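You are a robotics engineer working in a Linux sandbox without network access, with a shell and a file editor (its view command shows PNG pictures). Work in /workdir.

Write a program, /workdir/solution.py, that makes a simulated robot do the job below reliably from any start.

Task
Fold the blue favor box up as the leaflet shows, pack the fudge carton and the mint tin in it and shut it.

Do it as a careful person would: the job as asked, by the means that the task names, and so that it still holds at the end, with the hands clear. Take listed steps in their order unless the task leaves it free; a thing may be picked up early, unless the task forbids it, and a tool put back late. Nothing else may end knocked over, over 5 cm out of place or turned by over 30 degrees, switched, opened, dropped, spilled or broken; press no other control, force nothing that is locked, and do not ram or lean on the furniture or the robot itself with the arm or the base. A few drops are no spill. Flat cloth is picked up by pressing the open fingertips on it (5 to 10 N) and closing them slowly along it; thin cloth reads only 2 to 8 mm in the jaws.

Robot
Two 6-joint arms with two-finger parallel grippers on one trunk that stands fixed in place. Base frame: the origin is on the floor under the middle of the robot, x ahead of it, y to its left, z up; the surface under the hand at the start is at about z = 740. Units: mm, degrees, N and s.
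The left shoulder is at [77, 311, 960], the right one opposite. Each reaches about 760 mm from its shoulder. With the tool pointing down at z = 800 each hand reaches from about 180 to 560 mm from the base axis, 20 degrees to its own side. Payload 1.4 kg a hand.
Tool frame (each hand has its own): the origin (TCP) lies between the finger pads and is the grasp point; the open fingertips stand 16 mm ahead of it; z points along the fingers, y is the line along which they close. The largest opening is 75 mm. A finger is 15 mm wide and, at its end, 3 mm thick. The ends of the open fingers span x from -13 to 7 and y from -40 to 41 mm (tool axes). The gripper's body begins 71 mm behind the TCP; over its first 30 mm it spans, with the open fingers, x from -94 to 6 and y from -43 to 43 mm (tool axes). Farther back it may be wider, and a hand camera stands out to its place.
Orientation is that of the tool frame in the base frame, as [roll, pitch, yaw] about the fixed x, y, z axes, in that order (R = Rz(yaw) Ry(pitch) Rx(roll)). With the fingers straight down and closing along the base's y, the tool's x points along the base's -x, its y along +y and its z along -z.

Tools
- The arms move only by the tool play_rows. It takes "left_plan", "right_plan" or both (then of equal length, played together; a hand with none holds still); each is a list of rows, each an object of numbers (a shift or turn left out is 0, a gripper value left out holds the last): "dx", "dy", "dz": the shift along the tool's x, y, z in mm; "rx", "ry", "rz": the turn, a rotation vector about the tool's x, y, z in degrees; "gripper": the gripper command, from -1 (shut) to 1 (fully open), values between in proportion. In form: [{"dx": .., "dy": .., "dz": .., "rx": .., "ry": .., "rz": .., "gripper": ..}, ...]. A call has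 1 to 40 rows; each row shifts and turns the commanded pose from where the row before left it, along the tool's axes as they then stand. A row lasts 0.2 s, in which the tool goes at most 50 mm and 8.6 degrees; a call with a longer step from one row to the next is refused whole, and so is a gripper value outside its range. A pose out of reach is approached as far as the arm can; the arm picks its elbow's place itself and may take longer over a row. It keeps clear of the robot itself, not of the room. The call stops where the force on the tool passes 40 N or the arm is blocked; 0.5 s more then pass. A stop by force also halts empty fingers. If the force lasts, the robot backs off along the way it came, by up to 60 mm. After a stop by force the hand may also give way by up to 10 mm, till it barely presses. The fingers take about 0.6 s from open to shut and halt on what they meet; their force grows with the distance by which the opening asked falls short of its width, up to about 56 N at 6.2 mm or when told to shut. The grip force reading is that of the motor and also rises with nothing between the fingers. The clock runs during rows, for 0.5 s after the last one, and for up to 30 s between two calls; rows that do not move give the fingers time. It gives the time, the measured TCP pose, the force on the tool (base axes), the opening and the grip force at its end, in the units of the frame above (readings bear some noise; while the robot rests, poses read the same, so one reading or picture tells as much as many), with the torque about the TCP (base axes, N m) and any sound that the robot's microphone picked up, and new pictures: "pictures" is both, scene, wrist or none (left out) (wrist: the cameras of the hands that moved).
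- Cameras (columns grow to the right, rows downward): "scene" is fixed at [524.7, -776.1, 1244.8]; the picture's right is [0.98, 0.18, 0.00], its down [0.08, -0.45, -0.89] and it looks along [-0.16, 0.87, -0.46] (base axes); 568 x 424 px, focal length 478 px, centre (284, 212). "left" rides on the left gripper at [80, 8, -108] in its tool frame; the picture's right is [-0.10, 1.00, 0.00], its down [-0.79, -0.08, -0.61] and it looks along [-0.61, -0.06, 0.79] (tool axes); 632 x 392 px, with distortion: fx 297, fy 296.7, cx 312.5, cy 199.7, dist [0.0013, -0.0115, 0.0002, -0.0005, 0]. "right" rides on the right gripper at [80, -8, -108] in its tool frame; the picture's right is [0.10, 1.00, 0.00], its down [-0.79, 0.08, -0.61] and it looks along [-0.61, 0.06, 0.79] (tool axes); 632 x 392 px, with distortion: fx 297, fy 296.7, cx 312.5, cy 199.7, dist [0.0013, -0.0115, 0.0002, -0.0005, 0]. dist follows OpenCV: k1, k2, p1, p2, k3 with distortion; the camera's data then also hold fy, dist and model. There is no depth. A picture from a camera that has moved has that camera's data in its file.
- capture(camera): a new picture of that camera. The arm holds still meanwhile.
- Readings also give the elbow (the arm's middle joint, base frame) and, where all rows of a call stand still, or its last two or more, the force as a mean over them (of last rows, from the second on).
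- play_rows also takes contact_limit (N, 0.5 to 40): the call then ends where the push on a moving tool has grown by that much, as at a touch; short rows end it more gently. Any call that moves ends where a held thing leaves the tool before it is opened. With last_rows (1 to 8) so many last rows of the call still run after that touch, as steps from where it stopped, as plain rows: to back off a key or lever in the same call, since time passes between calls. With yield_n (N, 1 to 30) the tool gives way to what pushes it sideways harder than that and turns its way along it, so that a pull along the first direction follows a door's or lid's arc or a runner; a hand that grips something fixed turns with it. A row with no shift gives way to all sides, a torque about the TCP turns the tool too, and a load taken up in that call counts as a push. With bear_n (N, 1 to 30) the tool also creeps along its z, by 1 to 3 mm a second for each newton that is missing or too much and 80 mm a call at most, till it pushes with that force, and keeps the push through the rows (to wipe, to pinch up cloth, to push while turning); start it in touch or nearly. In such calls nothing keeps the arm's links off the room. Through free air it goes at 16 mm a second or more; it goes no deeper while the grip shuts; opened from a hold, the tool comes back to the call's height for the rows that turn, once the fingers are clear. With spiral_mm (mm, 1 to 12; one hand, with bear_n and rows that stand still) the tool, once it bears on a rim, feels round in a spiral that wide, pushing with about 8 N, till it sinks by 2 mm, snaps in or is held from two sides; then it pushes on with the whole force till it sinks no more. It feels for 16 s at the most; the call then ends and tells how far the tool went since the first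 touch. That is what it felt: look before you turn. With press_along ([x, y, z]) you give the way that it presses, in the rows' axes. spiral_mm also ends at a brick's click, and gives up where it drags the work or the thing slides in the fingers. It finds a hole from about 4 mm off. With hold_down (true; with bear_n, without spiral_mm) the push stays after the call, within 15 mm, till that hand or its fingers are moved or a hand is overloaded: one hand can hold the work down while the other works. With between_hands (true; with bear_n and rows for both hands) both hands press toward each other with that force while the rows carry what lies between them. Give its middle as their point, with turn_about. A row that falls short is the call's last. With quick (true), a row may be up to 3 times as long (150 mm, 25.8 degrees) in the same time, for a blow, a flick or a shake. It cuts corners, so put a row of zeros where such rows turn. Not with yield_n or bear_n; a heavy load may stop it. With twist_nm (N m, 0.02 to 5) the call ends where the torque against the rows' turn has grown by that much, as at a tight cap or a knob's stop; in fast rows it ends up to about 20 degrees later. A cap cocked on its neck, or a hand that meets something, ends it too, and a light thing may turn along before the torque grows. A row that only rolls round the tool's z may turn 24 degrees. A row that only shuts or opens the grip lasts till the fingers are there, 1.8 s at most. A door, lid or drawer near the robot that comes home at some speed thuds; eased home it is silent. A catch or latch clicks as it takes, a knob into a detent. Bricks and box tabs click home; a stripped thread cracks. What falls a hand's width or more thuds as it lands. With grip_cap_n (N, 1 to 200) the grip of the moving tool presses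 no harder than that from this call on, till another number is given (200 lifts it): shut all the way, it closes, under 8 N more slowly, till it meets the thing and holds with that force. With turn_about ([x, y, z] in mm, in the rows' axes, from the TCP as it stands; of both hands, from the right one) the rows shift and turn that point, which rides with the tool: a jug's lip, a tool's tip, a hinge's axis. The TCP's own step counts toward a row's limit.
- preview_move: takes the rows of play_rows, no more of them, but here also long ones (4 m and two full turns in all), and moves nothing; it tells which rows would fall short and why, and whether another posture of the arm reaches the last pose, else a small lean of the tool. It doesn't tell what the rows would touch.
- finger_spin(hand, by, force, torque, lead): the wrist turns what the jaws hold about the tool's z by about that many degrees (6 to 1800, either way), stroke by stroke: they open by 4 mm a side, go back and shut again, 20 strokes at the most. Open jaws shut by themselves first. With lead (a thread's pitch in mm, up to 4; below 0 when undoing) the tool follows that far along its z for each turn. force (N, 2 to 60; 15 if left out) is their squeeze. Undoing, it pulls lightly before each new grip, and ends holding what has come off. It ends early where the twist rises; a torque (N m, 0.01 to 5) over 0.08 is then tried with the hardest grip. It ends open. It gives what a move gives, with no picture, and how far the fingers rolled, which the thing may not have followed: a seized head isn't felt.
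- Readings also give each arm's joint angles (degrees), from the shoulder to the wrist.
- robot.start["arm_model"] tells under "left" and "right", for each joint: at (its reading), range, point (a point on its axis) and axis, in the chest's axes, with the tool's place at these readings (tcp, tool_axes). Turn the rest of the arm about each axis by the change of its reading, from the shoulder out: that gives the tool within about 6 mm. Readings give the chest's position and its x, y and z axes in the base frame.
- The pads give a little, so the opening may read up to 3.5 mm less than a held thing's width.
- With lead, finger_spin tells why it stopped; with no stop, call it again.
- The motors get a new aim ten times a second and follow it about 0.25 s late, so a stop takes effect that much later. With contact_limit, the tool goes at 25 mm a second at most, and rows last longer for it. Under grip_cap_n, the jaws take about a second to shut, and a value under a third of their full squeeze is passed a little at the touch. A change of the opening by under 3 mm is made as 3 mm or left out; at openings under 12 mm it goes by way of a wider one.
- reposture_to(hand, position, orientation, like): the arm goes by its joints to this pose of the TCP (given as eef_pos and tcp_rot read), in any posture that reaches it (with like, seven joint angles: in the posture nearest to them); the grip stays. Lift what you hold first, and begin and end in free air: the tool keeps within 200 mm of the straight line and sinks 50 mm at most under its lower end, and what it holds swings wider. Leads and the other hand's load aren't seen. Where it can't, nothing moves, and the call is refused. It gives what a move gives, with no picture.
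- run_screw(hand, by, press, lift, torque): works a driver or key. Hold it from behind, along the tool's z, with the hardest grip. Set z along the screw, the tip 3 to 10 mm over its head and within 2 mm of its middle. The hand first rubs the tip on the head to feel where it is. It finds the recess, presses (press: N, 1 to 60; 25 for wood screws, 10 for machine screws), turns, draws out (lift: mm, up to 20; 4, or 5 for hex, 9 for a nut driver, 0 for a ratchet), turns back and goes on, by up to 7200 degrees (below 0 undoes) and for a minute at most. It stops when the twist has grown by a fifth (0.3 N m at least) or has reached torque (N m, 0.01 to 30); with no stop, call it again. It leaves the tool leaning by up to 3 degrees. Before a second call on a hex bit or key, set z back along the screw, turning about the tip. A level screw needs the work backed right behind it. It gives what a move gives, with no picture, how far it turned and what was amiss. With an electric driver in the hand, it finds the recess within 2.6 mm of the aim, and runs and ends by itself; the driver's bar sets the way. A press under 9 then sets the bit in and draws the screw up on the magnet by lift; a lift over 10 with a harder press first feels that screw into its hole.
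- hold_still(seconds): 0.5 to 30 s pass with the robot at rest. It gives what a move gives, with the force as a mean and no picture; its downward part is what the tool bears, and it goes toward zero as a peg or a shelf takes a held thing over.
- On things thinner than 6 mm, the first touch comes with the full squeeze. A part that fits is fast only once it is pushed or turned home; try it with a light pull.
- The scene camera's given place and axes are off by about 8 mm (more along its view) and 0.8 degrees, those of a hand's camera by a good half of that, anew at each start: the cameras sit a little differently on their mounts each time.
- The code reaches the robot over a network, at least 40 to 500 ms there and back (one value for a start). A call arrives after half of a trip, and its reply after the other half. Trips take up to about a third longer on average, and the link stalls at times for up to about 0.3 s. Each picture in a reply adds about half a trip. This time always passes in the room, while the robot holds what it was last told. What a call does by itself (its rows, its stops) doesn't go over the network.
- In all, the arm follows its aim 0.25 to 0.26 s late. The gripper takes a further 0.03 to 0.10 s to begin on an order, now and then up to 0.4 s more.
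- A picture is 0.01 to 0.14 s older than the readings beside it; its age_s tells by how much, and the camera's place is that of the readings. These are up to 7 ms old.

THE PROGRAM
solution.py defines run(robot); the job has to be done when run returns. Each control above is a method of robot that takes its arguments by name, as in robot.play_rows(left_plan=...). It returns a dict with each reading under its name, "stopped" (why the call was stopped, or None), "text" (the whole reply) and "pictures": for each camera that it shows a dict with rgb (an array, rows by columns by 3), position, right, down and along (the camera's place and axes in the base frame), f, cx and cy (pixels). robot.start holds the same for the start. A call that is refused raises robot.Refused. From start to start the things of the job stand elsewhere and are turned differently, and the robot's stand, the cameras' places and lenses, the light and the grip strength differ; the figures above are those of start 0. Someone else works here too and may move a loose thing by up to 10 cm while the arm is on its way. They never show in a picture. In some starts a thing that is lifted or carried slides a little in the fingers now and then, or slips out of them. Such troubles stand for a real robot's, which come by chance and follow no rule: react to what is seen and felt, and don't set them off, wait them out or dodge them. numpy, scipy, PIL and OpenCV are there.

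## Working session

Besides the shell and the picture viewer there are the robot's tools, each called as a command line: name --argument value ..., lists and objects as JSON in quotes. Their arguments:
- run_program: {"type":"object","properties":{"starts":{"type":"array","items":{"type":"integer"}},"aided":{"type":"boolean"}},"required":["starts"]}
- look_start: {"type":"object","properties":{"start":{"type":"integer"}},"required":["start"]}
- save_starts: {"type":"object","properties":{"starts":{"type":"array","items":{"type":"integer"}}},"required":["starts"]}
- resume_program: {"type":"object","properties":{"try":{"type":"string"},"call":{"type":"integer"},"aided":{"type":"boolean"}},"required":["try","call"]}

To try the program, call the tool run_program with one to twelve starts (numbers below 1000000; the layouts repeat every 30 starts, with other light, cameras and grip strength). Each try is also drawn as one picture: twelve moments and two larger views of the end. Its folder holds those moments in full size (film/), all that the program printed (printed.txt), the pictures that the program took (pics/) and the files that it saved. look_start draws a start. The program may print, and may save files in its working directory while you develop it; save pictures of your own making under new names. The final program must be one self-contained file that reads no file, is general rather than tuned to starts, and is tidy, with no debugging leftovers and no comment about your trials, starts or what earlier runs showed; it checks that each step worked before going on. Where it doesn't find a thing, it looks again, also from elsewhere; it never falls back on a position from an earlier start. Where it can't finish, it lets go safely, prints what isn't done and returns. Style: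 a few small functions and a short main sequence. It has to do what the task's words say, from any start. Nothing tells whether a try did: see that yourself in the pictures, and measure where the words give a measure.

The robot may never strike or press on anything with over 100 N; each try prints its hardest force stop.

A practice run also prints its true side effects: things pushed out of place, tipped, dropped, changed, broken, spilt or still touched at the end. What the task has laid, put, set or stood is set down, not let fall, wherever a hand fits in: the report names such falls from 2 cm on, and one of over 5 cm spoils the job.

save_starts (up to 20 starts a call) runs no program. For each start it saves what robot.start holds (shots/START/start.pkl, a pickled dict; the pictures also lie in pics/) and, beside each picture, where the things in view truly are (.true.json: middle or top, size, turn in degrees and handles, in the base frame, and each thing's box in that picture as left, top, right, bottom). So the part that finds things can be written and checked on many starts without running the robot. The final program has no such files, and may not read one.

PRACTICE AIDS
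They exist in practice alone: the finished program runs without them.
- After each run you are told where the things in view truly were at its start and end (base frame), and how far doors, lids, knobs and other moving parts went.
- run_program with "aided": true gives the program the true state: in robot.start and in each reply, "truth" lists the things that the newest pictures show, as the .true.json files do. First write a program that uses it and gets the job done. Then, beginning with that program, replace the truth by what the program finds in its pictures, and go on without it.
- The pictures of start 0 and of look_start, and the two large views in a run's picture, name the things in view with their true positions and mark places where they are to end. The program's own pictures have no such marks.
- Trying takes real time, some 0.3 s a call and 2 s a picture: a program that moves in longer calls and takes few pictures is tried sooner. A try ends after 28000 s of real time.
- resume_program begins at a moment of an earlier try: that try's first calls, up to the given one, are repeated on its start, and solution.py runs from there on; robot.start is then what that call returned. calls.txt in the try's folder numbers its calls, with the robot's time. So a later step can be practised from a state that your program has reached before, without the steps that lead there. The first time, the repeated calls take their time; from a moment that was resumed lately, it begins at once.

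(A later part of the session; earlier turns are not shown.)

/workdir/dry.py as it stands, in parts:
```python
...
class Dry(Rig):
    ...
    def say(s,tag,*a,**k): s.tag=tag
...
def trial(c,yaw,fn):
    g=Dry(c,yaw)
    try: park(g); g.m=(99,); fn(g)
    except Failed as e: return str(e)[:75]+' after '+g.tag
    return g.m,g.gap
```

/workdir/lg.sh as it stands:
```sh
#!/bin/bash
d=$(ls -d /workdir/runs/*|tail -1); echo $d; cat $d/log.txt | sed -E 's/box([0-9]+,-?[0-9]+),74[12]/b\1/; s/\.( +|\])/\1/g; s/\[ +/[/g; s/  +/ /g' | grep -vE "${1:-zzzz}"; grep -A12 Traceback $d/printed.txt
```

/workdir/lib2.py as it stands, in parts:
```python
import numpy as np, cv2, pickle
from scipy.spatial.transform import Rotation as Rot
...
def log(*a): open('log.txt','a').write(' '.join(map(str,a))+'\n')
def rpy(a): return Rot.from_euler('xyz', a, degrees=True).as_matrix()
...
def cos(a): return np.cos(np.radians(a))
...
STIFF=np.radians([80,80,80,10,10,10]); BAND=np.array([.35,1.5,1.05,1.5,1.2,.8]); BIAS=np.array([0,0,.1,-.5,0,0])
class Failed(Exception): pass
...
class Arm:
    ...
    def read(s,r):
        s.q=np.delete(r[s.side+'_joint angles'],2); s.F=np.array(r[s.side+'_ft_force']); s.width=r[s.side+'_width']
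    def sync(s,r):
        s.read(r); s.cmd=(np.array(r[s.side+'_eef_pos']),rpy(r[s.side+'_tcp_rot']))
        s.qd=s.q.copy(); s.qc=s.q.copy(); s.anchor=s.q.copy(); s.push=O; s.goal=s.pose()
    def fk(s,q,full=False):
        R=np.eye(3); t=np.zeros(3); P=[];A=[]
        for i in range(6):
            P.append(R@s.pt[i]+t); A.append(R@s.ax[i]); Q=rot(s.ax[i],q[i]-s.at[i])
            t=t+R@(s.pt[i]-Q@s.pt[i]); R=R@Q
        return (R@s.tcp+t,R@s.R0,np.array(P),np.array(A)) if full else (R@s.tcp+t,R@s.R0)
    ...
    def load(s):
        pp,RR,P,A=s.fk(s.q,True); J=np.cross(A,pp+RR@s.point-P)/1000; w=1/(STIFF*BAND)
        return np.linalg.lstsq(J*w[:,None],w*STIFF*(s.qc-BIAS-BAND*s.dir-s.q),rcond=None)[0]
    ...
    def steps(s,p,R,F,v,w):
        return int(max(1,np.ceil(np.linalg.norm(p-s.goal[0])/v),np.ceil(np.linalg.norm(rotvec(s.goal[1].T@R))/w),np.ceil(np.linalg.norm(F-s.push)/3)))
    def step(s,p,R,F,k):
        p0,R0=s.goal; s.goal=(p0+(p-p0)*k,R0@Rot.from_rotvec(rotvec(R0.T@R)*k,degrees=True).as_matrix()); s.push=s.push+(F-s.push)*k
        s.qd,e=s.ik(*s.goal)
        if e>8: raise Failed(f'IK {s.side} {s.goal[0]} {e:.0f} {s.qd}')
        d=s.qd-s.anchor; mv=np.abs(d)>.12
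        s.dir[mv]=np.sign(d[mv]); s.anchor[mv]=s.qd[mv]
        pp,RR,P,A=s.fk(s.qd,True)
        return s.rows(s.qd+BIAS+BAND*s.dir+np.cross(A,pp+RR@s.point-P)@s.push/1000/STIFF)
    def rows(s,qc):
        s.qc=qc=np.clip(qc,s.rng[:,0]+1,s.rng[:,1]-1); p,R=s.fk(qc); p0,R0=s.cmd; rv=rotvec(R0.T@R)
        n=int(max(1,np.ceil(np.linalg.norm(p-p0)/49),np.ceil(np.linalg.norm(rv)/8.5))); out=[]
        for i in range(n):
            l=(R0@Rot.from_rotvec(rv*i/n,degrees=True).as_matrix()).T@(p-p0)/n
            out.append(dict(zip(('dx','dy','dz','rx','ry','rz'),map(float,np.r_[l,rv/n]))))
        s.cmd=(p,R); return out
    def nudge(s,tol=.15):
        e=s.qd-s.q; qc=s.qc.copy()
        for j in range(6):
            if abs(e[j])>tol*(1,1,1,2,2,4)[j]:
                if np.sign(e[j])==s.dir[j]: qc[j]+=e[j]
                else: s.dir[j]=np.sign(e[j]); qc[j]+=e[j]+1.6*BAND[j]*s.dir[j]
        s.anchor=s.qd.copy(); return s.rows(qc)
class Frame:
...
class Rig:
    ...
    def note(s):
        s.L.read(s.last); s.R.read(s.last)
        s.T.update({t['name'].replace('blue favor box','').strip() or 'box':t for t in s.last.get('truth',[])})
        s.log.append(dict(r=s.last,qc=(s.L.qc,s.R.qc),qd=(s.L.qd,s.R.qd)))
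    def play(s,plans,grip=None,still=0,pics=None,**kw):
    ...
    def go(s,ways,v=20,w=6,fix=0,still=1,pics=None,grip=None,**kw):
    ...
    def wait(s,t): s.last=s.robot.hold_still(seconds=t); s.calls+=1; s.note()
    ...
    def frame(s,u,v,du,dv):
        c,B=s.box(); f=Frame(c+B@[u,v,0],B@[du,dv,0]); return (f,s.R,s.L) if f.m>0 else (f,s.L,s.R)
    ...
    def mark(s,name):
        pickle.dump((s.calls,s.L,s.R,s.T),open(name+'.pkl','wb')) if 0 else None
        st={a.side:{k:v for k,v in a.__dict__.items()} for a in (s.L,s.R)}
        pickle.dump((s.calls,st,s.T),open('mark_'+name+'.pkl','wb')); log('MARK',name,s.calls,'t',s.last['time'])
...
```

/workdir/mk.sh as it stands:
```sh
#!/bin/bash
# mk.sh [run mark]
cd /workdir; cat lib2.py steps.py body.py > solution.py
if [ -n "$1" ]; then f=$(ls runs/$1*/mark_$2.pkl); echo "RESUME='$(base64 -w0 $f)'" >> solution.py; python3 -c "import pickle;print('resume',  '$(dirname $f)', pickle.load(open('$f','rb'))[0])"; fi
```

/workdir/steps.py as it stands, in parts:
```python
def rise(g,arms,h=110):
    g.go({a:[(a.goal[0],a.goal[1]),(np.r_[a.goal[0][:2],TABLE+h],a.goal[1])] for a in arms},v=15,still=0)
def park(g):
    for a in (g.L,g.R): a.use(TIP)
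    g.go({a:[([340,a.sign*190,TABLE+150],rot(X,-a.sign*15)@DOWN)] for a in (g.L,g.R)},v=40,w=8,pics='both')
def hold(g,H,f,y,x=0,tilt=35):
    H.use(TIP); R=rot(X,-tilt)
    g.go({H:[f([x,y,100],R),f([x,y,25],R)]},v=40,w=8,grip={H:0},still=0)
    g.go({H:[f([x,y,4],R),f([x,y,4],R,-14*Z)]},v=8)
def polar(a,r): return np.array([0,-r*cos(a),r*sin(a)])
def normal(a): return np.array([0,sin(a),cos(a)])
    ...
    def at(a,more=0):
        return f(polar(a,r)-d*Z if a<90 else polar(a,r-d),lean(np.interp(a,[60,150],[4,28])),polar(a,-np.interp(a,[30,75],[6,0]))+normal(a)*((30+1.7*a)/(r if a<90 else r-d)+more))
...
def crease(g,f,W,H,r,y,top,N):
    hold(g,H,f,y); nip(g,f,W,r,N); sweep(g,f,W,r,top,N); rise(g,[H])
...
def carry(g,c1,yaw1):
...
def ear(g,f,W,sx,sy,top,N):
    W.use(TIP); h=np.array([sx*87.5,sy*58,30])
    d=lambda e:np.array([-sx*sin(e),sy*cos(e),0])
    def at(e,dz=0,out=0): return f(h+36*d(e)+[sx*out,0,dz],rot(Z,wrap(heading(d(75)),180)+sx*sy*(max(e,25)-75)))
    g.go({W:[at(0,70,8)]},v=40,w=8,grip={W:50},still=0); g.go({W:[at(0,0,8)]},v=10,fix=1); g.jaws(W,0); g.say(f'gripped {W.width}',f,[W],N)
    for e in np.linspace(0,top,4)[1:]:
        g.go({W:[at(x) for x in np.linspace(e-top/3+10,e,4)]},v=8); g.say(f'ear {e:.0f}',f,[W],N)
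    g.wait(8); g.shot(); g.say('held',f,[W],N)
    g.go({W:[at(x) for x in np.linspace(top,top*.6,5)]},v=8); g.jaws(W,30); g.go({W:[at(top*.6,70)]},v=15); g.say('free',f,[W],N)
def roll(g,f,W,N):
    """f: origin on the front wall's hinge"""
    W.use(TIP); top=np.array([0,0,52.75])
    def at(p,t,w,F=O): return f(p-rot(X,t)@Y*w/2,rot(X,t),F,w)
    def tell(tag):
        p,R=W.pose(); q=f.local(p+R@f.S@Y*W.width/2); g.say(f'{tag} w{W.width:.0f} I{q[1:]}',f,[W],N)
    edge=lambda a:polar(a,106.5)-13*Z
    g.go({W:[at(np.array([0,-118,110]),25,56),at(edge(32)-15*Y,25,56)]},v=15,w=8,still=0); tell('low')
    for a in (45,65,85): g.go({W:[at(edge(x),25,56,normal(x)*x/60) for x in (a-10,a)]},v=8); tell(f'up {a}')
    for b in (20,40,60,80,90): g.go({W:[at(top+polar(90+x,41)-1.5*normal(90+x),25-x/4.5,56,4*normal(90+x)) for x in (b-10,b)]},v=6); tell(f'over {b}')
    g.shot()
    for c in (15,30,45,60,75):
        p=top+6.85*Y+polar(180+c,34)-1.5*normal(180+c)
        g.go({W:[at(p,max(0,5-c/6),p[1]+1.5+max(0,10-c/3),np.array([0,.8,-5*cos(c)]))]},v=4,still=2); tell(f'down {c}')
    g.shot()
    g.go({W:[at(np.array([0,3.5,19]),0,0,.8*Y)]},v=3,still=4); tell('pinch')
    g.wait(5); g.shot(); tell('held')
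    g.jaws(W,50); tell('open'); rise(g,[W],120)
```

```bash
cd /workdir && ls runs | tail -3 && ls runs/042_start0 && cat dry.py d1.py | head -80
```

```text
040_start0
041_start0
042_start0
calls.txt
film
film.png
log.pkl
log.txt
mark_rolled.pkl
pics
printed.txt
solution.py
import types
exec(open('lib2.py').read()); exec(open('steps.py').read())
log=lambda *a:None
ST=pickle.load(open('shots/0/start.pkl','rb'))
KS=np.array([[-95.5,34.3,-82.5,6.7],[-28.8,43.3,-73.5,9.6],[-22.1,-10.5,-25.7,8.4],[91,6.8,-128.5,12.2],[-37.5,-1.2,-154.2,27]]); KT=np.r_[KS,KS[:3]*[1,-1,1,1],[[0,0,10,8]]]
def balls(a,q):
    p,R,P,A=a.fk(q,True); C=p+(KT[:,:3]*[1,a.sign,1])@R.T
    return np.r_[C,[P[3],P[4]+A[4]*30.9,P[4]-A[4]*27.7,(P[3]+P[4])/2]],np.r_[KT[:,3],49.2,33.3,34.7,30.1]
class Dry(Rig):
    def __init__(s,c,yaw):
        s.L=Arm(ST,'left'); s.R=Arm(ST,'right'); s.T={'box':dict(centre=[*c,741],yaw=yaw+90,tilt=0)}; s.m=(99,); s.gap=(999,); s.tag=''; s.last={'time':0}
        for a in (s.L,s.R):
            def step(p,R,F,k,a=a,old=a.step):
                r=old(p,R,F,k); s.check(a); return r
            a.step=step
    def check(s,a):
        m=np.minimum(a.qd-a.rng[:,0],a.rng[:,1]-a.qd); m[2]=a.qd[2]-15
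        s.m=min(s.m,(round(m.min()),a.side,int(m.argmin())+1,s.tag))
        (A,ra),(B,rb)=balls(s.L,s.L.qc),balls(s.R,s.R.qc)
        s.gap=min(s.gap,(round((np.linalg.norm(A[:,None]-B[None],axis=2)-ra[:,None]-rb).min()),s.tag))
    def play(s,plans,*a,**k):
        for x in (s.L,s.R): x.q=x.qd.copy()
    def say(s,tag,*a,**k): s.tag=tag
    def wait(s,t): pass
    def shot(s,*a): pass
def trial(c,yaw,fn):
    g=Dry(c,yaw)
    try: park(g); g.m=(99,); fn(g)
    except Failed as e: return str(e)[:75]+' after '+g.tag
    return g.m,g.gap
exec(open('dry.py').read())
def fe(g):
    f,W,H=g.frame(0,0,-1,0); hold(g,H,f,90); ear(g,f,W,1,-1,148,[]); ear(g,f,W,-1,-1,148,[])
def be(g):
    f,W,H=g.frame(0,0,-1,0); hold(g,H,f,200); ear(g,f,W,1,1,148,[]); ear(g,f,W,-1,1,148,[])
for c in ((340,0),(340,60),(340,120),(370,120),(340,180)): print(c,'front',trial(c,90,fe),'\n     back',trial(c,90,be))
for c in ((350,0),(400,0)): print(c,trial(c,0,lambda g:crease(g,*g.frame(0,-86.5,0,1),51.3,112,130,[])))
```

```bash
cd /workdir && python3 - <<'E'
s=open('steps.py').read()
s=s.replace("g.go({W:[at(0,70,8)]},v=40,w=8,grip={W:50},still=0); g.go({W:[at(0,0,8)]},v=10,fix=1)","g.go({W:[at(0,70,14)]},v=40,w=8,grip={W:64},still=0); g.go({W:[at(0,0,14)]},v=10,fix=1)")
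open('steps.py','w').write(s)
E
cat > body.py <<'E'
def main(g):
    N=['left side','right side','left back ear','right back ear']
    f,W,H=g.frame(0,0,-1,0); hold(g,H,f,200); ear(g,f,W,1,1,149,N); ear(g,f,W,-1,1,149,N); rise(g,[H]); park(g); g.say('ears',None,[],N); g.mark('back')
    carry(g,(480,0),0); g.say('carried',None,[],N); g.mark('A2')
    N=['left lid wing','right lid wing','lid','back wall']
    crease(g,*g.frame(-185.5,-82,0,1),45,110,155,N); park(g); g.say('wing',None,[],N)
    crease(g,*g.frame(-185.5,82,0,-1),45,110,155,N); park(g); g.say('wing',None,[],N); g.mark('wings')
E
cat > d2.py <<'E'
exec(open('dry.py').read())
for c,yaw in (((480,0),0),((290,0),180)):
    for s in (-1,1): print(c,trial(c,yaw,lambda g:crease(g,*g.frame(-185.5,82*s,0,-s),45,110,155,[])))
for c in ((346,80),(346,150),(346,200)): print(c,trial(c,90,lambda g:crease(g,*g.frame(-225.6,0,1,0),44.4,100,155,[])))
E
python3 d2.py; ./mk.sh 042 rolled
```

```text
(480, 0) ((35, 'right', 4, ''), (54, 'in'))
(480, 0) ((35, 'left', 4, ''), (55, 'in'))
(290, 0) ((9, 'left', 4, 'in'), (58, 'in'))
(290, 0) ((9, 'right', 4, 'in'), (59, 'in'))
(346, 80) ((34, 'right', 4, ''), (53, 'in'))
(346, 150) ((34, 'right', 4, ''), (49, 'in'))
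(346, 200) ((29, 'right', 4, 'in'), (44, 'in'))
resume runs/042_start0 153
```

resume_program --try "runs/042_start0" --call 153 --aided true

```text
start 0: the program ran to its end; ended at 489 s after 74 calls; force stops 1, the hardest at 40 N; side effects: none; picture: runs/043_start0/film.png
truly, at the start (base frame, mm): blue favor box middle [403.0, -22.0, 741.0], turned 106.0 degrees; fudge carton middle [449.0, 230.0, 749.0], turned -125.0 degrees; blue favor box inside top [401.0, -22.0, 743.0], turned 106.0 degrees; mint tin middle [407.0, -253.0, 749.0], turned -165.0 degrees; blue favor box left lid wing middle [264.0, -165.0, 741.0], turned to 0.0 degrees (shut 90.0, open 0.0); blue favor box left back ear middle [349.0, -153.0, 741.0], turned to 0.0 degrees (shut 90.0, open 0.0); blue favor box lid middle [240.0, -67.0, 741.0], turned to -0.0 degrees (shut 90.0, open 0.0); blue favor box back wall middle [319.0, -45.0, 741.0], turned to -0.0 degrees (shut 90.0, open 0.0); blue favor box left side middle [433.0, -130.0, 741.0], turned to -0.0 degrees (shut 90.0, open 0.0); blue favor box lid flap middle [165.0, -88.0, 741.0], turned to -0.0 degrees (shut 90.0, open 0.0); blue favor box right lid wing middle [210.0, 29.0, 741.0], turned to 0.0 degrees (shut 90.0, open 0.0); blue favor box left front ear middle [517.0, -106.0, 741.0], turned to -0.0 degrees (shut 90.0, open 0.0); blue favor box right back ear middle [289.0, 63.0, 741.0], turned to 0.0 degrees (shut 90.0, open 0.0); blue favor box front wall middle [487.0, 1.0, 741.0], turned to -0.0 degrees (shut 90.0, open 0.0); blue favor box right side middle [373.0, 86.0, 741.0], turned to -0.0 degrees (shut 90.0, open 0.0); blue favor box wall top middle [515.0, 9.0, 741.0], turned to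 -0.0 degrees (shut 90.0, open 0.0)
truly, at the end (base frame, mm): blue favor box middle [502.0, -17.0, 742.0], turned 96.0 degrees; fudge carton middle [424.0, 273.0, 749.0], turned 177.0 degrees; blue favor box inside top [501.0, -17.0, 743.0], turned 96.0 degrees; mint tin middle [407.0, -253.0, 749.0], turned -165.0 degrees; blue favor box lid middle [334.0, -34.0, 742.0], turned to 0.0 degrees (shut 90.0, open 0.0); blue favor box lid flap middle [257.0, -42.0, 742.0], turned to 0.1 degrees (shut 90.0, open 0.0); blue favor box right lid wing middle [321.0, 66.0, 742.0], turned to -0.0 degrees (shut 90.0, open 0.0); blue favor box back wall middle [416.0, -26.0, 742.0], turned to -0.0 degrees (shut 90.0, open 0.0); blue favor box left lid wing middle [341.0, -134.0, 742.0], turned to 0.2 degrees (shut 90.0, open 0.0); blue favor box right back ear middle [407.0, 66.0, 767.0], turned to -11.4 degrees (shut 90.0, open 0.0); blue favor box left back ear middle [441.0, -83.0, 766.0], turned to 70.1 degrees (shut 90.0, open 0.0); blue favor box right side middle [494.0, 69.0, 767.0], turned to 89.9 degrees (shut 90.0, open 0.0); blue favor box left side middle [511.0, -102.0, 767.0], turned to 91.2 degrees (shut 90.0, open 0.0); blue favor box inner wall middle [557.0, -11.0, 769.0], turned to 99.2 degrees (shut 90.0, open 0.0); blue favor box wall top middle [561.0, -11.0, 793.0], turned to 79.8 degrees (shut 90.0, open 0.0); blue favor box front wall middle [564.0, -10.0, 767.0], turned to 89.5 degrees (shut 90.0, open 0.0)
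truly, parts that move: blue favor box left lid wing turns from 90 (shut) to 0 (open) degrees: 0 at the start, 0 to 0.3 on the way, 0.2 at the end; blue favor box left back ear turns from 90 (shut) to 0 (open) degrees: 0 at the start, -15.4 to 126.4 on the way, 70.1 at the end; blue favor box lid turns from 90 (shut) to 0 (open) degrees: -0 at the start, -0.1 to -0 on the way, 0 at the end; blue favor box back wall turns from 90 (shut) to 0 (open) degrees: -0 at the start, -0.2 to 1.2 on the way, -0 at the end; blue favor box left side turns from 90 (shut) to 0 (open) degrees: -0 at the start, -0 to 91.5 on the way, 91.2 at the end; blue favor box lid flap turns from 90 (shut) to 0 (open) degrees: -0 at the start, -0 to 0.1 on the way, 0.1 at the end; blue favor box right lid wing turns from 90 (shut) to 0 (open) degrees: 0 at the start, 0 to 0.2 on the way, -0 at the end; blue favor box left front ear turns from 90 (shut) to 0 (open) degrees: -0 at the start, -0 to 89.6 on the way, 89.6 at the end
```

```bash
cd /workdir && ./lg.sh
```

```text
/workdir/runs/043_start0
gripped 2.1 l[100 92 32] g[94 30] E[0 -1] b383,85,83,0 ls=89 rs=89 lbe=16 rbe=-11
ear 50 l[72 79 30] g[81 30] E[1 -1] b365,88,87,0 ls=92 rs=89 lbe=43 rbe=-11
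ear 99 l[61 51 31] g[52 30] E[0 -0] b358,88,89,1 ls=92 rs=89 lbe=96 rbe=-11
ear 149 l[79 33 31] g[27 30] E[-1 1] b382,108,73,1 ls=92 rs=89 lbe=126 rbe=-11
held l[80 33 32] g[27 30] E[-1 1] b384,109,72,1 ls=92 rs=89 lbe=126 rbe=-11
free l[58 51 92] g[58 100] E[1 2] b383,109,72,0 ls=91 rs=89 lbe=70 rbe=-11
gripped 0.0 l[-106 96 29] g[94 30] E[-0 -1] b383,109,72,0 ls=91 rs=89 lbe=70 rbe=-11
ear 50 l[-62 82 26] g[81 30] E[-0 2] b383,109,72,0 ls=91 rs=89 lbe=70 rbe=-11
ear 99 l[-55 53 24] g[52 30] E[-1 3] b383,109,72,0 ls=91 rs=89 lbe=70 rbe=-11
ear 149 l[-72 30 29] g[27 30] E[-1 2] b383,109,72,0 ls=91 rs=89 lbe=70 rbe=-11
held l[-71 30 29] g[27 30] E[-1 1] b383,109,72,0 ls=91 rs=89 lbe=70 rbe=-11
free l[-53 60 99] g[58 100] E[-1 1] b383,109,72,0 ls=91 rs=89 lbe=70 rbe=-11
ears b383,109,72,0 ls=91 rs=89 lbe=70 rbe=-11
MARK back 181 t 396.5
carry left (9, np.float64(13.565780992340095))
width 2.1
carried b485,3,1,0 ls=91 rs=90 lbe=70 rbe=-11
MARK A2 191 t 417.4
in r[39 37 38] g[-45 0] E[5 -22] b486,1,1,0 llw=0 rlw=0 l=0 bw=-0
nip r[49 73 74] g[-36 26] E[4 -27] b486,1,1,0 llw=0 rlw=0 l=0 bw=-0
off r[28 -33 45] g[-62 25] E[3 -30] b486,1,1,0 llw=0 rlw=0 l=0 bw=-0
in r[30 21 34] g[-45 0] E[4 -27] b486,1,1,0 llw=0 rlw=0 l=0 bw=-0
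push 25 r[40 28 46] g[-41 8] E[6 -30] b486,1,1,0 llw=0 rlw=0 l=0 bw=-0
push 47 r[37 28 57] g[-31 22] E[5 -30] b486,1,1,0 llw=0 rlw=0 l=0 bw=-0
push 68 r[37 33 68] g[-17 31] E[6 -30] b486,1,1,0 llw=0 rlw=0 l=0 bw=-0
push 90 r[38 56 81] g[0 34] E[10 -29] b486,1,1,0 llw=0 rlw=0 l=0 bw=-0
push 112 r[38 71 84] g[13 32] E[9 -26] b486,1,1,0 llw=0 rlw=0 l=0 bw=-0
push 133 r[33 73 69] g[23 25] E[8 -23] b486,1,1,0 llw=0 rlw=0 l=0 bw=-0
push 155 r[27 68 47] g[31 14] E[5 -21] b486,1,1,0 llw=0 rlw=0 l=0 bw=-0
more r[27 68 44] g[31 14] E[6 -22] b486,1,1,0 llw=0 rlw=0 l=0 bw=-0
more r[28 69 44] g[31 14] E[6 -22] b486,1,1,0 llw=0 rlw=0 l=0 bw=-0
more r[29 70 42] g[31 14] E[6 -23] b486,1,1,0 llw=0 rlw=0 l=0 bw=-0
more r[28 71 39] g[31 14] E[6 -23] b486,1,1,0 llw=0 rlw=0 l=0 bw=-0
more r[30 72 39] g[31 14] E[6 -24] b486,1,1,0 llw=0 rlw=0 l=0 bw=-0
more r[29 72 37] g[31 14] E[6 -24] b486,1,1,0 llw=0 rlw=0 l=0 bw=-0
more r[28 72 37] g[31 14] E[7 -24] b486,1,1,0 llw=0 rlw=0 l=0 bw=-0
held r[27 72 36] g[31 14] E[6 -24] b486,1,1,0 llw=0 rlw=0 l=0 bw=-0
back r[24 -27 113] g[-45 90] E[12 -35] b486,1,1,0 llw=0 rlw=0 l=0 bw=-0
wing b486,1,1,0 llw=0 rlw=0 l=0 bw=-0
in l[16 1 4] g[-45 0] E[2 3] b502,-17,6,0 llw=0 rlw=-0 l=0 bw=-0
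nip l[22 41 26] g[-36 26] E[-0 2] b502,-17,6,0 llw=0 rlw=-0 l=0 bw=-0
off l[-2 -66 22] g[-62 25] E[0 2] b502,-17,6,0 llw=0 rlw=-0 l=0 bw=-0
FAILED STOP stopped in row 4 (left hand): the force on the tool passed its limit at 40 N (the readings are from after the stop); the commanded pose is now the measured one
```

```bash
cd /workdir && python3 - <<'E'
import pickle,numpy as np
np.set_printoptions(precision=0,suppress=True,linewidth=200)
st,L=pickle.load(open('runs/043_start0/log.pkl','rb'))
for i,l in enumerate(L[:44]):
    r=l['r']; q=np.delete(r['right_joint angles'],2); ql=np.delete(r['left_joint angles'],2)
    ex=[x[:150] for x in r['text'].splitlines() if not x.startswith(('left_','right_','chest','time','taken'))]
    T={t['name']:t for t in r.get('truth',[])}
    if i<9 or i>26: print(i,np.array(r['right_eef_pos']),q-l['qc'][1],'L',ql-l['qc'][0],np.array(T['blue favor box']['centre'][:2]) if 'blue favor box' in T else '',ex)
E
```

```text
0 [ 362. -181.  916.] [ -5.  -1.  -0.  -2. -11.  -5.] L [-0.  2. -1. -1.  2.  1.] [349.  81.] ["left joints allow a turn about the tool's z of: [130.0, -110.0]", "right joints allow a turn about the tool's z of: [110.0, -130.0]"]
1 [367. -92. 807.] [ -0.  -0.  -4.  -2. -10.   2.] L [-0.  2. -1. -1.  1.  1.] [349.  81.] ["right joints allow a turn about the tool's z of: [100.0, -150.0]"]
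2 [363. -98. 757.] [  1.  -1.  -5.  -4. -13.   4.] L [-0.  2. -1. -1.  1.  1.] [349.  81.] ["right joints allow a turn about the tool's z of: [100.0, -140.0]"]
3 [363. -98. 757.] [  1.  -1.  -5.  -4. -13.   4.] L [-0. -2.  1. -3. -1. -3.] [349.  81.] ["left joints allow a turn about the tool's z of: [30.0, -10.0]"]
4 [363. -98. 757.] [  1.  -1.  -5.  -4. -13.   4.] L [-0. -2. -0.  1. -1. -1.] [349.  81.] ["left joints allow a turn about the tool's z of: [70.0, -10.0]"]
5 [363. -98. 757.] [  1.  -1.  -5.  -4. -13.   4.] L [ 0. -1.  1. -1. -1. -1.] [349.  81.] ["left joints allow a turn about the tool's z of: [60.0, -10.0]"]
6 [365. -97. 757.] [  1.  -1.  -5.  -4. -13.   4.] L [ 0. -1.  1. -0. -1. -1.] [383.  85.] ["left joints allow a turn about the tool's z of: [60.0, -10.0]"]
7 [363. -96. 757.] [  1.  -1.  -5.  -4. -13.   4.] L [-1. -1.  1. -2. -0.  2.] [365.  88.] ["left joints allow a turn about the tool's z of: [200.0, -40.0]"]
8 [363. -96. 757.] [  1.  -1.  -5.  -4. -13.   4.] L [-1. -2.  1. -2. -0.  1.] [358.  88.] ["left joints allow a turn about the tool's z of: [150.0, -90.0]"]
27 [ 372. -107.  893.] [ -3.   2.  -1.  -5. -11.  -1.] L [-0.  1.  2. -2.  0.  1.] [383. 109.] ["right joints allow a turn about the tool's z of: [100.0, -140.0]"]
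28 [ 360. -184.  917.] [ -5.   2.   0.  -5. -14.  -4.] L [ 0.  2.  0. -1.  2.  1.] [383. 109.] ["left joints allow a turn about the tool's z of: [130.0, -110.0]", "right joints allow a turn about the tool's z of: [110.0, -130.0]"]
29 [ 322. -315.  879.] [ -5.   7.  -1.  -4. -15.  -4.] L [ 0.  2.  0. -1.  1.  1.] [383. 109.] ["right joints allow a turn about the tool's z of: [130.0, -110.0]"]
30 [ 324. -317.  878.] [ -5.   7.  -1.  -5. -15.  -4.] L [-0. -0. -1.  1. -1. -3.] [383. 109.] ["left joints allow a turn about the tool's z of: [230.0, -10.0]"]
31 [ 324. -317.  878.] [ -5.   7.  -1.  -5. -15.  -4.] L [-0. -1. -1.  1. -1. -1.] [383. 109.] ["left joints allow a turn about the tool's z of: [230.0, -10.0]"]
32 [ 324. -317.  878.] [ -5.   7.  -1.  -5. -15.  -4.] L [ 0.  2.  1. -2. -1. -1.] [383. 109.] ["left joints allow a turn about the tool's z of: [230.0, -10.0]"]
33 [ 324. -317.  878.] [ -5.   7.  -1.  -5. -15.  -4.] L [ 0.  2.  1. -2. -1. -1.] [381. 110.] ["left joints allow a turn about the tool's z of: [230.0, -10.0]"]
34 [ 324. -317.  878.] [ -5.   7.  -1.  -5. -15.  -4.] L [-0. -1.  1. -1. -1.  2.] [487.   3.] ["left joints allow a turn about the tool's z of: [140.0, -90.0]"]
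35 [ 324. -317.  878.] [ -5.   7.  -1.  -5. -15.  -4.] L [-0. -1.  1. -2. -1.  2.] [485.   3.] ["left joints allow a turn about the tool's z of: [140.0, -90.0]"]
36 [ 324. -317.  878.] [ -5.   7.  -1.  -5. -15.  -4.] L [-0. -1.  1. -1. -1.  1.] [485.   3.] ["left joints allow a turn about the tool's z of: [140.0, -90.0]"]
37 [ 324. -317.  878.] [ -5.   7.  -1.  -5. -15.  -4.] L [-0.  2.  2. -2. -1.  0.] [485.   3.] ["left joints allow a turn about the tool's z of: [140.0, -90.0]"]
38 [ 364. -178.  916.] [ -5.  -0.  -1.  -2. -11.  -5.] L [ 1.  1. -0. -1.  1.  1.] [485.   3.] ["left joints allow a turn about the tool's z of: [130.0, -110.0]", "right joints allow a turn about the tool's z of: [110.0, -130.0]"]
39 [ 364. -177.  916.] [ -5.  -0.  -1.  -2. -12.  -5.] L [-0. -1. -0.  4.  1. -1.] [485.   3.] ["left joints allow a turn about the tool's z of: [160.0, -80.0]"]
40 [ 364. -177.  916.] [ -5.  -0.  -1.  -2. -12.  -5.] L [-0. -5. -2. -2. -8.  1.] [486.   1.] ["left joints allow a turn about the tool's z of: [160.0, -80.0]"]
41 [ 313. -100.  880.] [ -4.  -4.  -2.  -3. -12.  -5.] L [-0. -5. -2. -2. -8.  1.] [486.   1.] ["right joints allow a turn about the tool's z of: [90.0, -150.0]"]
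42 [318. -84. 784.] [ -2.  -4.  -3.  -2. -11.  -2.] L [-0. -5. -2. -2. -8.  1.] [486.   1.] ["right joints allow a turn about the tool's z of: [90.0, -150.0]"]
43 [326. -28. 804.] [-2. -4. -1. -3. -8. -1.] L [-0. -5. -2. -2. -8.  1.] [486.   1.] ["right joints allow a turn about the tool's z of: [80.0, -160.0]"]
```

View /workdir/runs/043_start0/film.png

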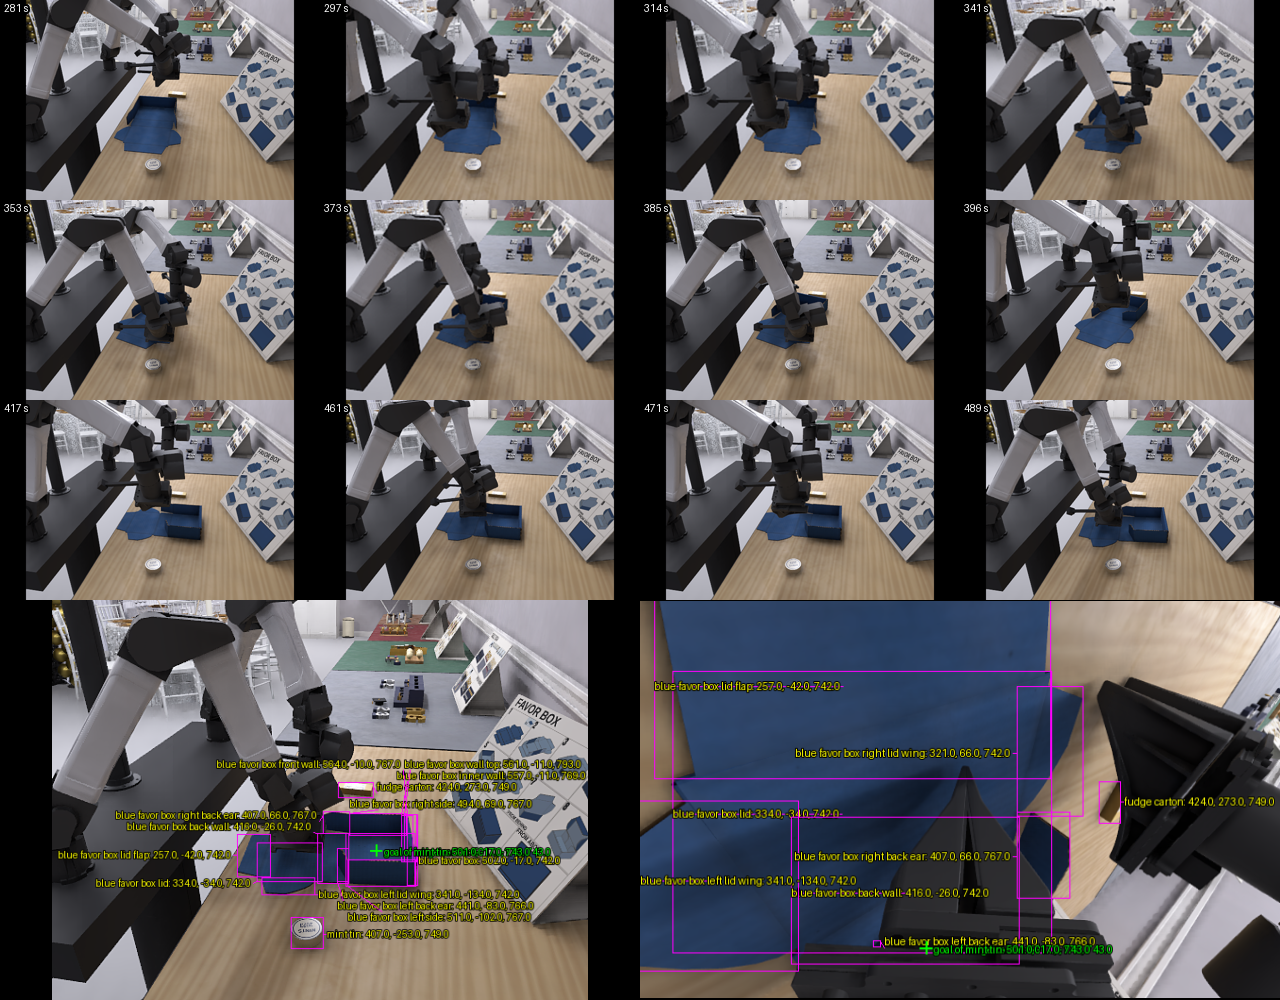

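```bash
cd /workdir && python3 - <<'E'
import pickle,numpy as np
np.set_printoptions(precision=1,suppress=True,linewidth=200)
st,L=pickle.load(open('runs/041_start0/log.pkl','rb'))
for i,l in enumerate(L[11:]):
    r=l['r']; q=np.delete(r['right_joint angles'],2)
    print(i,np.array(r['right_eef_pos']),q-l['qc'][1],r['right_ft_force'],(r['stopped'] or '')[:40])
E
```

```text
0 [335.6  56.3 757. ] [-0.4 -4.8 -3.3 -3.1 -7.8  1.5] [-0.7, -1.0, 17.5] 
1 [335.6  56.4 757. ] [-0.4 -4.8 -3.3 -3.1 -7.8  1.5] [-0.9, -1.4, 17.5] 
2 [335.6  56.4 757. ] [-0.3 -4.8 -3.3 -3.1 -7.8  1.5] [-1.1, -1.8, 18.7] 
3 [336.9  57.6 761.5] [-0.5 -5.3 -3.3 -3.2 -8.3  1.6] [-1.9, -3.1, 5.2] stopped in row 3 (left hand): the held t
4 [337.1  57.9 762. ] [-0.5 -5.3 -3.3 -3.2 -8.4  1.7] [-1.2, -1.6, 2.5] 
5 [337.1  57.9 762. ] [-0.5 -5.3 -3.3 -3.2 -8.4  1.7] [-1.5, -1.3, 1.8] 
6 [337.1  57.9 762. ] [-0.5 -5.3 -3.3 -3.2 -8.4  1.7] [-1.5, -1.3, 1.8] 
7 [337.1  57.9 762.2] [-0.5 -5.3 -3.3 -3.2 -8.4  1.7] [-0.6, -0.9, 3.0] 
8 [337.1  58.  762.3] [-0.5 -5.3 -3.3 -3.2 -8.4  1.7] [-0.6, -0.4, 2.2] 
9 [337.1  58.  762.3] [-0.5 -5.3 -3.3 -3.2 -8.4  1.7] [-0.6, -0.4, 2.2] 
10 [337.1  58.  762.3] [-0.5 -5.3 -3.3 -3.2 -8.4  1.7] [-0.9, -1.0, 1.9] 
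11 [337.1  58.1 762.3] [-0.5 -5.3 -3.3 -3.2 -8.4  1.7] [-0.7, -0.9, 2.3] 
12 [357.8  68.7 934. ] [-3.3 -4.4  1.5 -6.8 -8.2  1.4] [-0.9, 1.1, -3.2] 
13 [ 360.6 -185.4  916. ] [ -5.4   2.4  -2.2  -4.3 -13.9  -4.5] [6.8, -0.4, 0.1] 
```

```bash
cd /workdir && python3 - <<'E'
s=open('lib2.py').read()
a=s.index("        return s.rows(s.qd+BIAS"); b=s.index("    def rows(")
s=s[:a]+"        s.qc=s.qd+BIAS+BAND*s.dir+np.cross(A,pp+RR@s.point-P)@s.push/1000/STIFF; return s.qc\n"+s[b:]
s=s.replace("s.qc=qc=np.clip(qc,s.rng[:,0]+1,s.rng[:,1]-1); p,R=s.fk(qc)","p,R=s.fk(np.clip(qc,s.rng[:,0]+1,s.rng[:,1]-1))")
s=s.replace("s.anchor=s.qd.copy(); return s.rows(qc)","s.anchor=s.qd.copy(); s.qc=qc; return qc")
a=s.index("    def play("); b=s.index("    def wait(")
s=s[:a]+'''    def play(s,ticks,still=0,pics=None,**kw):
        """ticks: list of {arm:(joint command, opening or None)}"""
        ticks=ticks+[{}]*still; arms={a for t in ticks for a in t}; done=0
        while done<len(ticks):
            P={a:[] for a in arms}; index=[]
            while done<len(ticks) and len(index)<32:
                for a,(q,w) in ticks[done].items():
                    P[a]+=a.rows(q)
                    if w is not None: P[a][-1]['gripper']=float(w/37.5-1)
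                n=max(len(index)+1,*map(len,P.values())); index+=[done]*(n-len(index)); done+=1
                for r in P.values(): r+=[{'dx':0.} for _ in range(n-len(r))]
            s.last=s.robot.play_rows(**{a.side+'_plan':r for a,r in P.items()},**({'pictures':pics} if pics and done==len(ticks) else {}),**kw); s.calls+=1
            s.note(); why=s.last['stopped']
            for k in s.last['text'].splitlines():
                if 'heard' in k: log('SOUND',k); s.clicks=getattr(s,'clicks',0)+k.count('click')
            if why and 'left the tool' in why:
                log('lost'); row=re.search(r'row (\\d+)',why); done=index[min(int(row[1]),len(index))-1] if row else done-1; arms={s.L,s.R}
                for a in arms: a.cmd=(np.array(s.last[a.side+'_eef_pos']),rpy(s.last[a.side+'_tcp_rot']))
                ticks[done]={a:next((t[a] for t in ticks[done::-1] if a in t),(a.qc,None)) for a in arms}
            elif why:
                for a in (s.L,s.R): a.sync(s.last)
                raise Failed('STOP '+why)
    def go(s,ways,v=20,w=6,fix=0,still=1,pics=None,grip=None,**kw):
        ticks=[]
        for i in range(max(map(len,ways.values()))):
            now={a:(np.array(y[i][0],float),y[i][1],np.array(y[i][2] if len(y[i])>2 else O)) for a,y in ways.items() if i<len(y)}
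            n=max(a.steps(*x,v,w) for a,x in now.items())
            for j in range(n):
                ticks.append({})
                for a,x in now.items():
                    to=ways[a][i][3] if len(ways[a][i])>3 else None
                    if to is not None: a.w+=(to-a.w)/(n-j)
                    elif a in (grip or {}): to=a.w=grip[a]
                    ticks[-1][a]=a.step(*x,1/(n-j)),None if to is None else a.w
        s.play(ticks,still,None if fix else pics,**kw)
        for i in range(fix): s.play([{a:(a.nudge(),None) for a in ways}],1,pics if i==fix-1 else None)
    def jaws(s,arm,w,still=2,**kw): arm.w=w; s.play([{arm:(arm.qc,w)}],still,**kw)
'''+s[b:]
s=s.replace("import numpy as np, cv2, pickle","import numpy as np, cv2, pickle, re")
open('lib2.py','w').write(s)
s=open('steps.py').read()
a=s.index("    for c in (15,30,45,60,75):")
s=s[:a]+'''    for c in (15,30,45,60):
        p=top+6.85*Y+polar(180+c,34)-1.5*normal(180+c)
        g.go({W:[at(p,max(0,5-c/6),p[1]+1.5+max(0,10-c/3),np.array([0,.8,-5*cos(c)]))]},v=4,still=2); tell(f'down {c}')
    g.go({W:[at(np.array([0,16,17]),0,17,np.array([0,.8,-8]))]},v=2,still=2); tell('near')
    g.go({W:[at(np.array([0,3.5,10]),0,0,np.array([0,.8,-14]))]},v=3,still=4); tell('pinch')
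    for F in (20,26):
        if getattr(g,'clicks',0)<2: g.go({W:[at(np.array([0,3.5,10]),0,0,np.array([0,0,-F]))]},v=3,still=3); tell(f'press {F}')
    g.go({W:[at(np.array([0,3.5,14]),0,0)]}); g.jaws(W,40); tell('open'); rise(g,[W],120)
'''
open('steps.py','w').write(s)
s=open('body.py').read()
s=s.replace("def main(g):\n","""def main(g):
    N=['left side','right side','front wall','wall top','inner wall']
    f,W,H=g.frame(61.5,0,-1,0)
    roll(g,f,W,N); rise(g,[H]); park(g); g.say('rolled',None,[],N); g.mark('rolled')
""")
open('body.py','w').write(s)
E
python3 d2.py | head -2; ./mk.sh 039 lifted
```

```text
(480, 0) ((35, 'right', 4, ''), (54, 'in'))
(480, 0) ((35, 'left', 4, ''), (55, 'in'))
resume runs/039_start0 110
```

resume_program --try "runs/039_start0" --call 110 --aided true

```text
start 0: the program ran to its end; ended at 469 s after 103 calls; force stops 0; side effects: none; picture: runs/044_start0/film.png
truly, at the start (base frame, mm): blue favor box middle [403.0, -22.0, 741.0], turned 106.0 degrees; fudge carton middle [449.0, 230.0, 749.0], turned -125.0 degrees; blue favor box inside top [401.0, -22.0, 743.0], turned 106.0 degrees; mint tin middle [407.0, -253.0, 749.0], turned -165.0 degrees; blue favor box left lid wing middle [264.0, -165.0, 741.0], turned to 0.0 degrees (shut 90.0, open 0.0); blue favor box left back ear middle [349.0, -153.0, 741.0], turned to 0.0 degrees (shut 90.0, open 0.0); blue favor box lid middle [240.0, -67.0, 741.0], turned to -0.0 degrees (shut 90.0, open 0.0); blue favor box back wall middle [319.0, -45.0, 741.0], turned to -0.0 degrees (shut 90.0, open 0.0); blue favor box left side middle [433.0, -130.0, 741.0], turned to -0.0 degrees (shut 90.0, open 0.0); blue favor box lid flap middle [165.0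, -88.0, 741.0], turned to -0.0 degrees (shut 90.0, open 0.0); blue favor box right lid wing middle [210.0, 29.0, 741.0], turned to 0.0 degrees (shut 90.0, open 0.0); blue favor box left front ear middle [517.0, -106.0, 741.0], turned to -0.0 degrees (shut 90.0, open 0.0); blue favor box right back ear middle [289.0, 63.0, 741.0], turned to 0.0 degrees (shut 90.0, open 0.0); blue favor box front wall middle [487.0, 1.0, 741.0], turned to -0.0 degrees (shut 90.0, open 0.0); blue favor box right side middle [373.0, 86.0, 741.0], turned to -0.0 degrees (shut 90.0, open 0.0); blue favor box wall top middle [515.0, 9.0, 741.0], turned to -0.0 degrees (shut 90.0, open 0.0)
truly, at the end (base frame, mm): blue favor box middle [483.0, -6.0, 742.0], turned 93.0 degrees; fudge carton middle [424.0, 273.0, 749.0], turned 177.0 degrees; blue favor box inside top [481.0, -6.0, 743.0], turned 93.0 degrees; mint tin middle [407.0, -253.0, 749.0], turned -165.0 degrees; blue favor box left lid wing middle [315.0, -92.0, 760.0], turned to 101.2 degrees (shut 90.0, open 0.0); blue favor box right back ear middle [392.0, 83.0, 767.0], turned to -10.5 degrees (shut 90.0, open 0.0); blue favor box right lid wing middle [307.0, 66.0, 760.0], turned to 95.9 degrees (shut 90.0, open 0.0); blue favor box left back ear middle [419.0, -70.0, 769.0], turned to 73.6 degrees (shut 90.0, open 0.0); blue favor box right side middle [479.0, 82.0, 767.0], turned to 86.3 degrees (shut 90.0, open 0.0); blue favor box left side middle [487.0, -94.0, 767.0], turned to 86.6 degrees (shut 90.0, open 0.0); blue favor box lid middle [314.0, -14.0, 741.0], turned to 0.1 degrees (shut 90.0, open 0.0); blue favor box back wall middle [396.0, -10.0, 742.0], turned to -0.1 degrees (shut 90.0, open 0.0); blue favor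 box lid flap middle [236.0, -18.0, 742.0], turned to 0.4 degrees (shut 90.0, open 0.0); blue favor box right front ear middle [539.0, 56.0, 769.0], turned to 88.6 degrees (shut 90.0, open 0.0); blue favor box left front ear middle [545.0, -62.0, 769.0], turned to 88.4 degrees (shut 90.0, open 0.0); blue favor box inner wall middle [556.0, -2.0, 797.0], turned to 53.5 degrees (shut 90.0, open 0.0)
truly, parts that move: blue favor box left lid wing turns from 90 (shut) to 0 (open) degrees: 0 at the start, 0 to 169.7 on the way, 101.2 at the end; blue favor box left back ear turns from 90 (shut) to 0 (open) degrees: 0 at the start, -30.8 to 125.5 on the way, 73.6 at the end; blue favor box lid turns from 90 (shut) to 0 (open) degrees: -0 at the start, -0.1 to 2.6 on the way, 0.1 at the end; blue favor box back wall turns from 90 (shut) to 0 (open) degrees: -0 at the start, -2.1 to 0.6 on the way, -0.1 at the end; blue favor box left side turns from 90 (shut) to 0 (open) degrees: -0 at the start, -0 to 92 on the way, 86.6 at the end; blue favor box lid flap turns from 90 (shut) to 0 (open) degrees: -0 at the start, -0 to 0.5 on the way, 0.4 at the end; blue favor box right lid wing turns from 90 (shut) to 0 (open) degrees: 0 at the start, 0 to 166.7 on the way, 95.9 at the end; blue favor box left front ear turns from 90 (shut) to 0 (open) degrees: -0 at the start, -0 to 96.3 on the way, 88.4 at the end
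```

```bash
cd /workdir && ./lg.sh '^(low|up|over|down [13])'
```

```text
/workdir/runs/044_start0
down 45 w33 I[32 28] l[3 15 28] g[15 30] E[1 -3] b347,80,-270,0 ls=90 rs=90 fw=90 wt=94 iw=41
down 60 w25 I[24 26] l[3 11 26] g[12 24] E[1 -4] b347,80,-270,0 ls=90 rs=90 fw=90 wt=96 iw=52
near w20 I[18 23] l[3 8 23] g[8 17] E[1 -12] b347,80,-270,0 ls=90 rs=90 fw=90 wt=95 iw=63
pinch w15 I[13 22] l[0 6 21] g[4 10] E[1 -21] b347,80,-270,0 ls=88 rs=89 fw=90 wt=78 iw=88
press 20 w15 I[11 18] l[-1 4 18] g[4 10] E[1 -26] b347,80,-270,0 ls=88 rs=89 fw=90 wt=77 iw=90
press 26 w15 I[10 17] l[-2 3 17] g[4 10] E[1 -32] b347,80,-270,0 ls=88 rs=89 fw=90 wt=76 iw=92
open w40 I[24 26] l[4 4 26] g[4 14] E[1 -8] b347,80,-270,0 ls=88 rs=88 fw=88 wt=68 iw=81
rolled b347,80,-270,0 ls=86 rs=86 fw=52 wt=54 iw=55
MARK rolled 133 t 282.3
gripped 2.1 l[85 88 27] g[94 30] E[1 -0] b359,82,87,0 ls=86 rs=86 lbe=22 rbe=-11
ear 50 l[69 81 27] g[81 30] E[-0 2] b359,82,87,1 ls=91 rs=86 lbe=46 rbe=-11
ear 99 l[62 56 28] g[52 30] E[-0 1] box358,82,745,88,1 ls=90 rs=86 lbe=96 rbe=-11
ear 149 l[92 51 26] g[27 30] E[-4 3] box394,85,743,75,1 ls=92 rs=86 lbe=123 rbe=-11
held l[94 50 27] g[27 30] E[-3 3] box395,85,743,75,1 ls=92 rs=86 lbe=126 rbe=-11
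free l[59 53 96] g[58 100] E[1 -0] b377,88,79,0 ls=87 rs=86 lbe=74 rbe=-11
gripped 0.0 l[-103 97 31] g[94 30] E[-0 -1] b377,88,79,0 ls=87 rs=80 lbe=74 rbe=-11
ear 50 l[-63 82 26] g[81 30] E[-0 2] b377,88,79,0 ls=87 rs=80 lbe=74 rbe=-11
ear 99 l[-54 54 28] g[52 30] E[-1 0] b377,88,79,0 ls=87 rs=80 lbe=74 rbe=-11
ear 149 l[-69 32 30] g[27 30] E[-1 1] b377,88,79,0 ls=87 rs=71 lbe=74 rbe=-11
held l[-69 33 30] g[27 30] E[-1 1] b377,88,79,0 ls=87 rs=71 lbe=74 rbe=-11
free l[-53 61 97] g[58 100] E[-1 0] b377,88,79,0 ls=87 rs=71 lbe=74 rbe=-11
ears b377,88,79,0 ls=87 rs=71 lbe=74 rbe=-11
MARK back 161 t 355.3
carry left (9, np.float64(6.777056678061123))
width 2.0
carried b484,4,1,0 ls=87 rs=87 lbe=74 rbe=-11
MARK A2 171 t 376.6
in r[-0 -38 -1] g[-45 0] E[8 -0] b485,3,1,0 llw=0 rlw=1 l=0 bw=-0
nip r[-2 -24 29] g[-36 26] E[9 -3] b485,3,1,0 llw=45 rlw=1 l=0 bw=-0
off r[-2 -66 23] g[-62 25] E[0 1] b485,3,1,0 llw=21 rlw=1 l=0 bw=-0
in r[-3 -37 -0] g[-45 0] E[4 -2] b485,3,1,0 llw=14 rlw=1 l=0 bw=-0
push 25 r[-2 -36 5] g[-41 8] E[5 -1] b485,3,1,0 llw=19 rlw=1 l=0 bw=-0
push 47 r[-3 -30 18] g[-31 22] E[4 0] b485,3,1,0 llw=38 rlw=1 l=0 bw=-0
push 68 r[-3 -20 28] g[-17 31] E[4 1] b485,3,1,0 llw=58 rlw=1 l=0 bw=-0
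push 90 r[-2 8 35] g[0 34] E[4 -2] b485,3,1,0 llw=98 rlw=1 l=0 bw=-0
push 112 r[-1 22 30] g[13 32] E[3 -0] b485,3,1,0 llw=126 rlw=1 l=0 bw=-0
push 133 r[0 33 21] g[23 25] E[2 0] b485,3,1,0 llw=147 rlw=1 l=0 bw=-0
push 155 r[0 37 9] g[31 14] E[0 -3] b485,3,1,0 llw=168 rlw=1 l=0 bw=-0
held r[0 37 8] g[31 14] E[0 -2] b485,3,1,0 llw=170 rlw=1 l=0 bw=-0
back r[1 -44 90] g[-45 90] E[-0 1] b485,3,1,0 llw=101 rlw=1 l=0 bw=-0
wing b485,3,1,0 llw=101 rlw=1 l=0 bw=-0
in l[-3 -26 1] g[-45 0] E[6 1] b482,-2,3,0 llw=126 rlw=-0 l=0 bw=-0
nip l[-2 -15 25] g[-36 26] E[8 -1] b483,-6,3,0 llw=126 rlw=35 l=0 bw=-0
off l[-2 -62 24] g[-62 25] E[-0 2] b483,-6,3,0 llw=126 rlw=14 l=0 bw=-0
in l[1 -23 0] g[-45 0] E[2 -0] b483,-6,3,0 llw=126 rlw=9 l=0 bw=-0
push 25 l[2 -22 6] g[-41 8] E[2 2] b483,-6,3,0 llw=126 rlw=14 l=0 bw=-0
push 47 l[2 -19 17] g[-31 22] E[2 3] b483,-6,3,0 llw=126 rlw=28 l=0 bw=-0
push 68 l[3 -15 25] g[-17 31] E[3 4] b483,-6,3,0 llw=126 rlw=38 l=0 bw=-0
push 90 l[3 -2 36] g[0 34] E[6 -2] b483,-6,3,0 llw=126 rlw=60 l=0 bw=-0
push 112 l[5 29 38] g[13 32] E[3 -2] b483,-6,3,0 llw=126 rlw=108 l=0 bw=-0
push 133 l[6 43 26] g[23 25] E[0 -1] b483,-6,3,0 llw=126 rlw=139 l=0 bw=-0
push 155 l[5 45 12] g[31 14] E[-2 -2] b483,-6,3,0 llw=126 rlw=164 l=0 bw=-0
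held l[5 45 10] g[31 14] E[-2 -2] b483,-6,3,0 llw=126 rlw=167 l=0 bw=-0
back l[-0 -43 91] g[-45 90] E[-1 1] b483,-6,3,0 llw=126 rlw=96 l=0 bw=-0
wing b483,-6,3,0 llw=101 rlw=96 l=0 bw=-0
MARK wings 213 t 468.4
```

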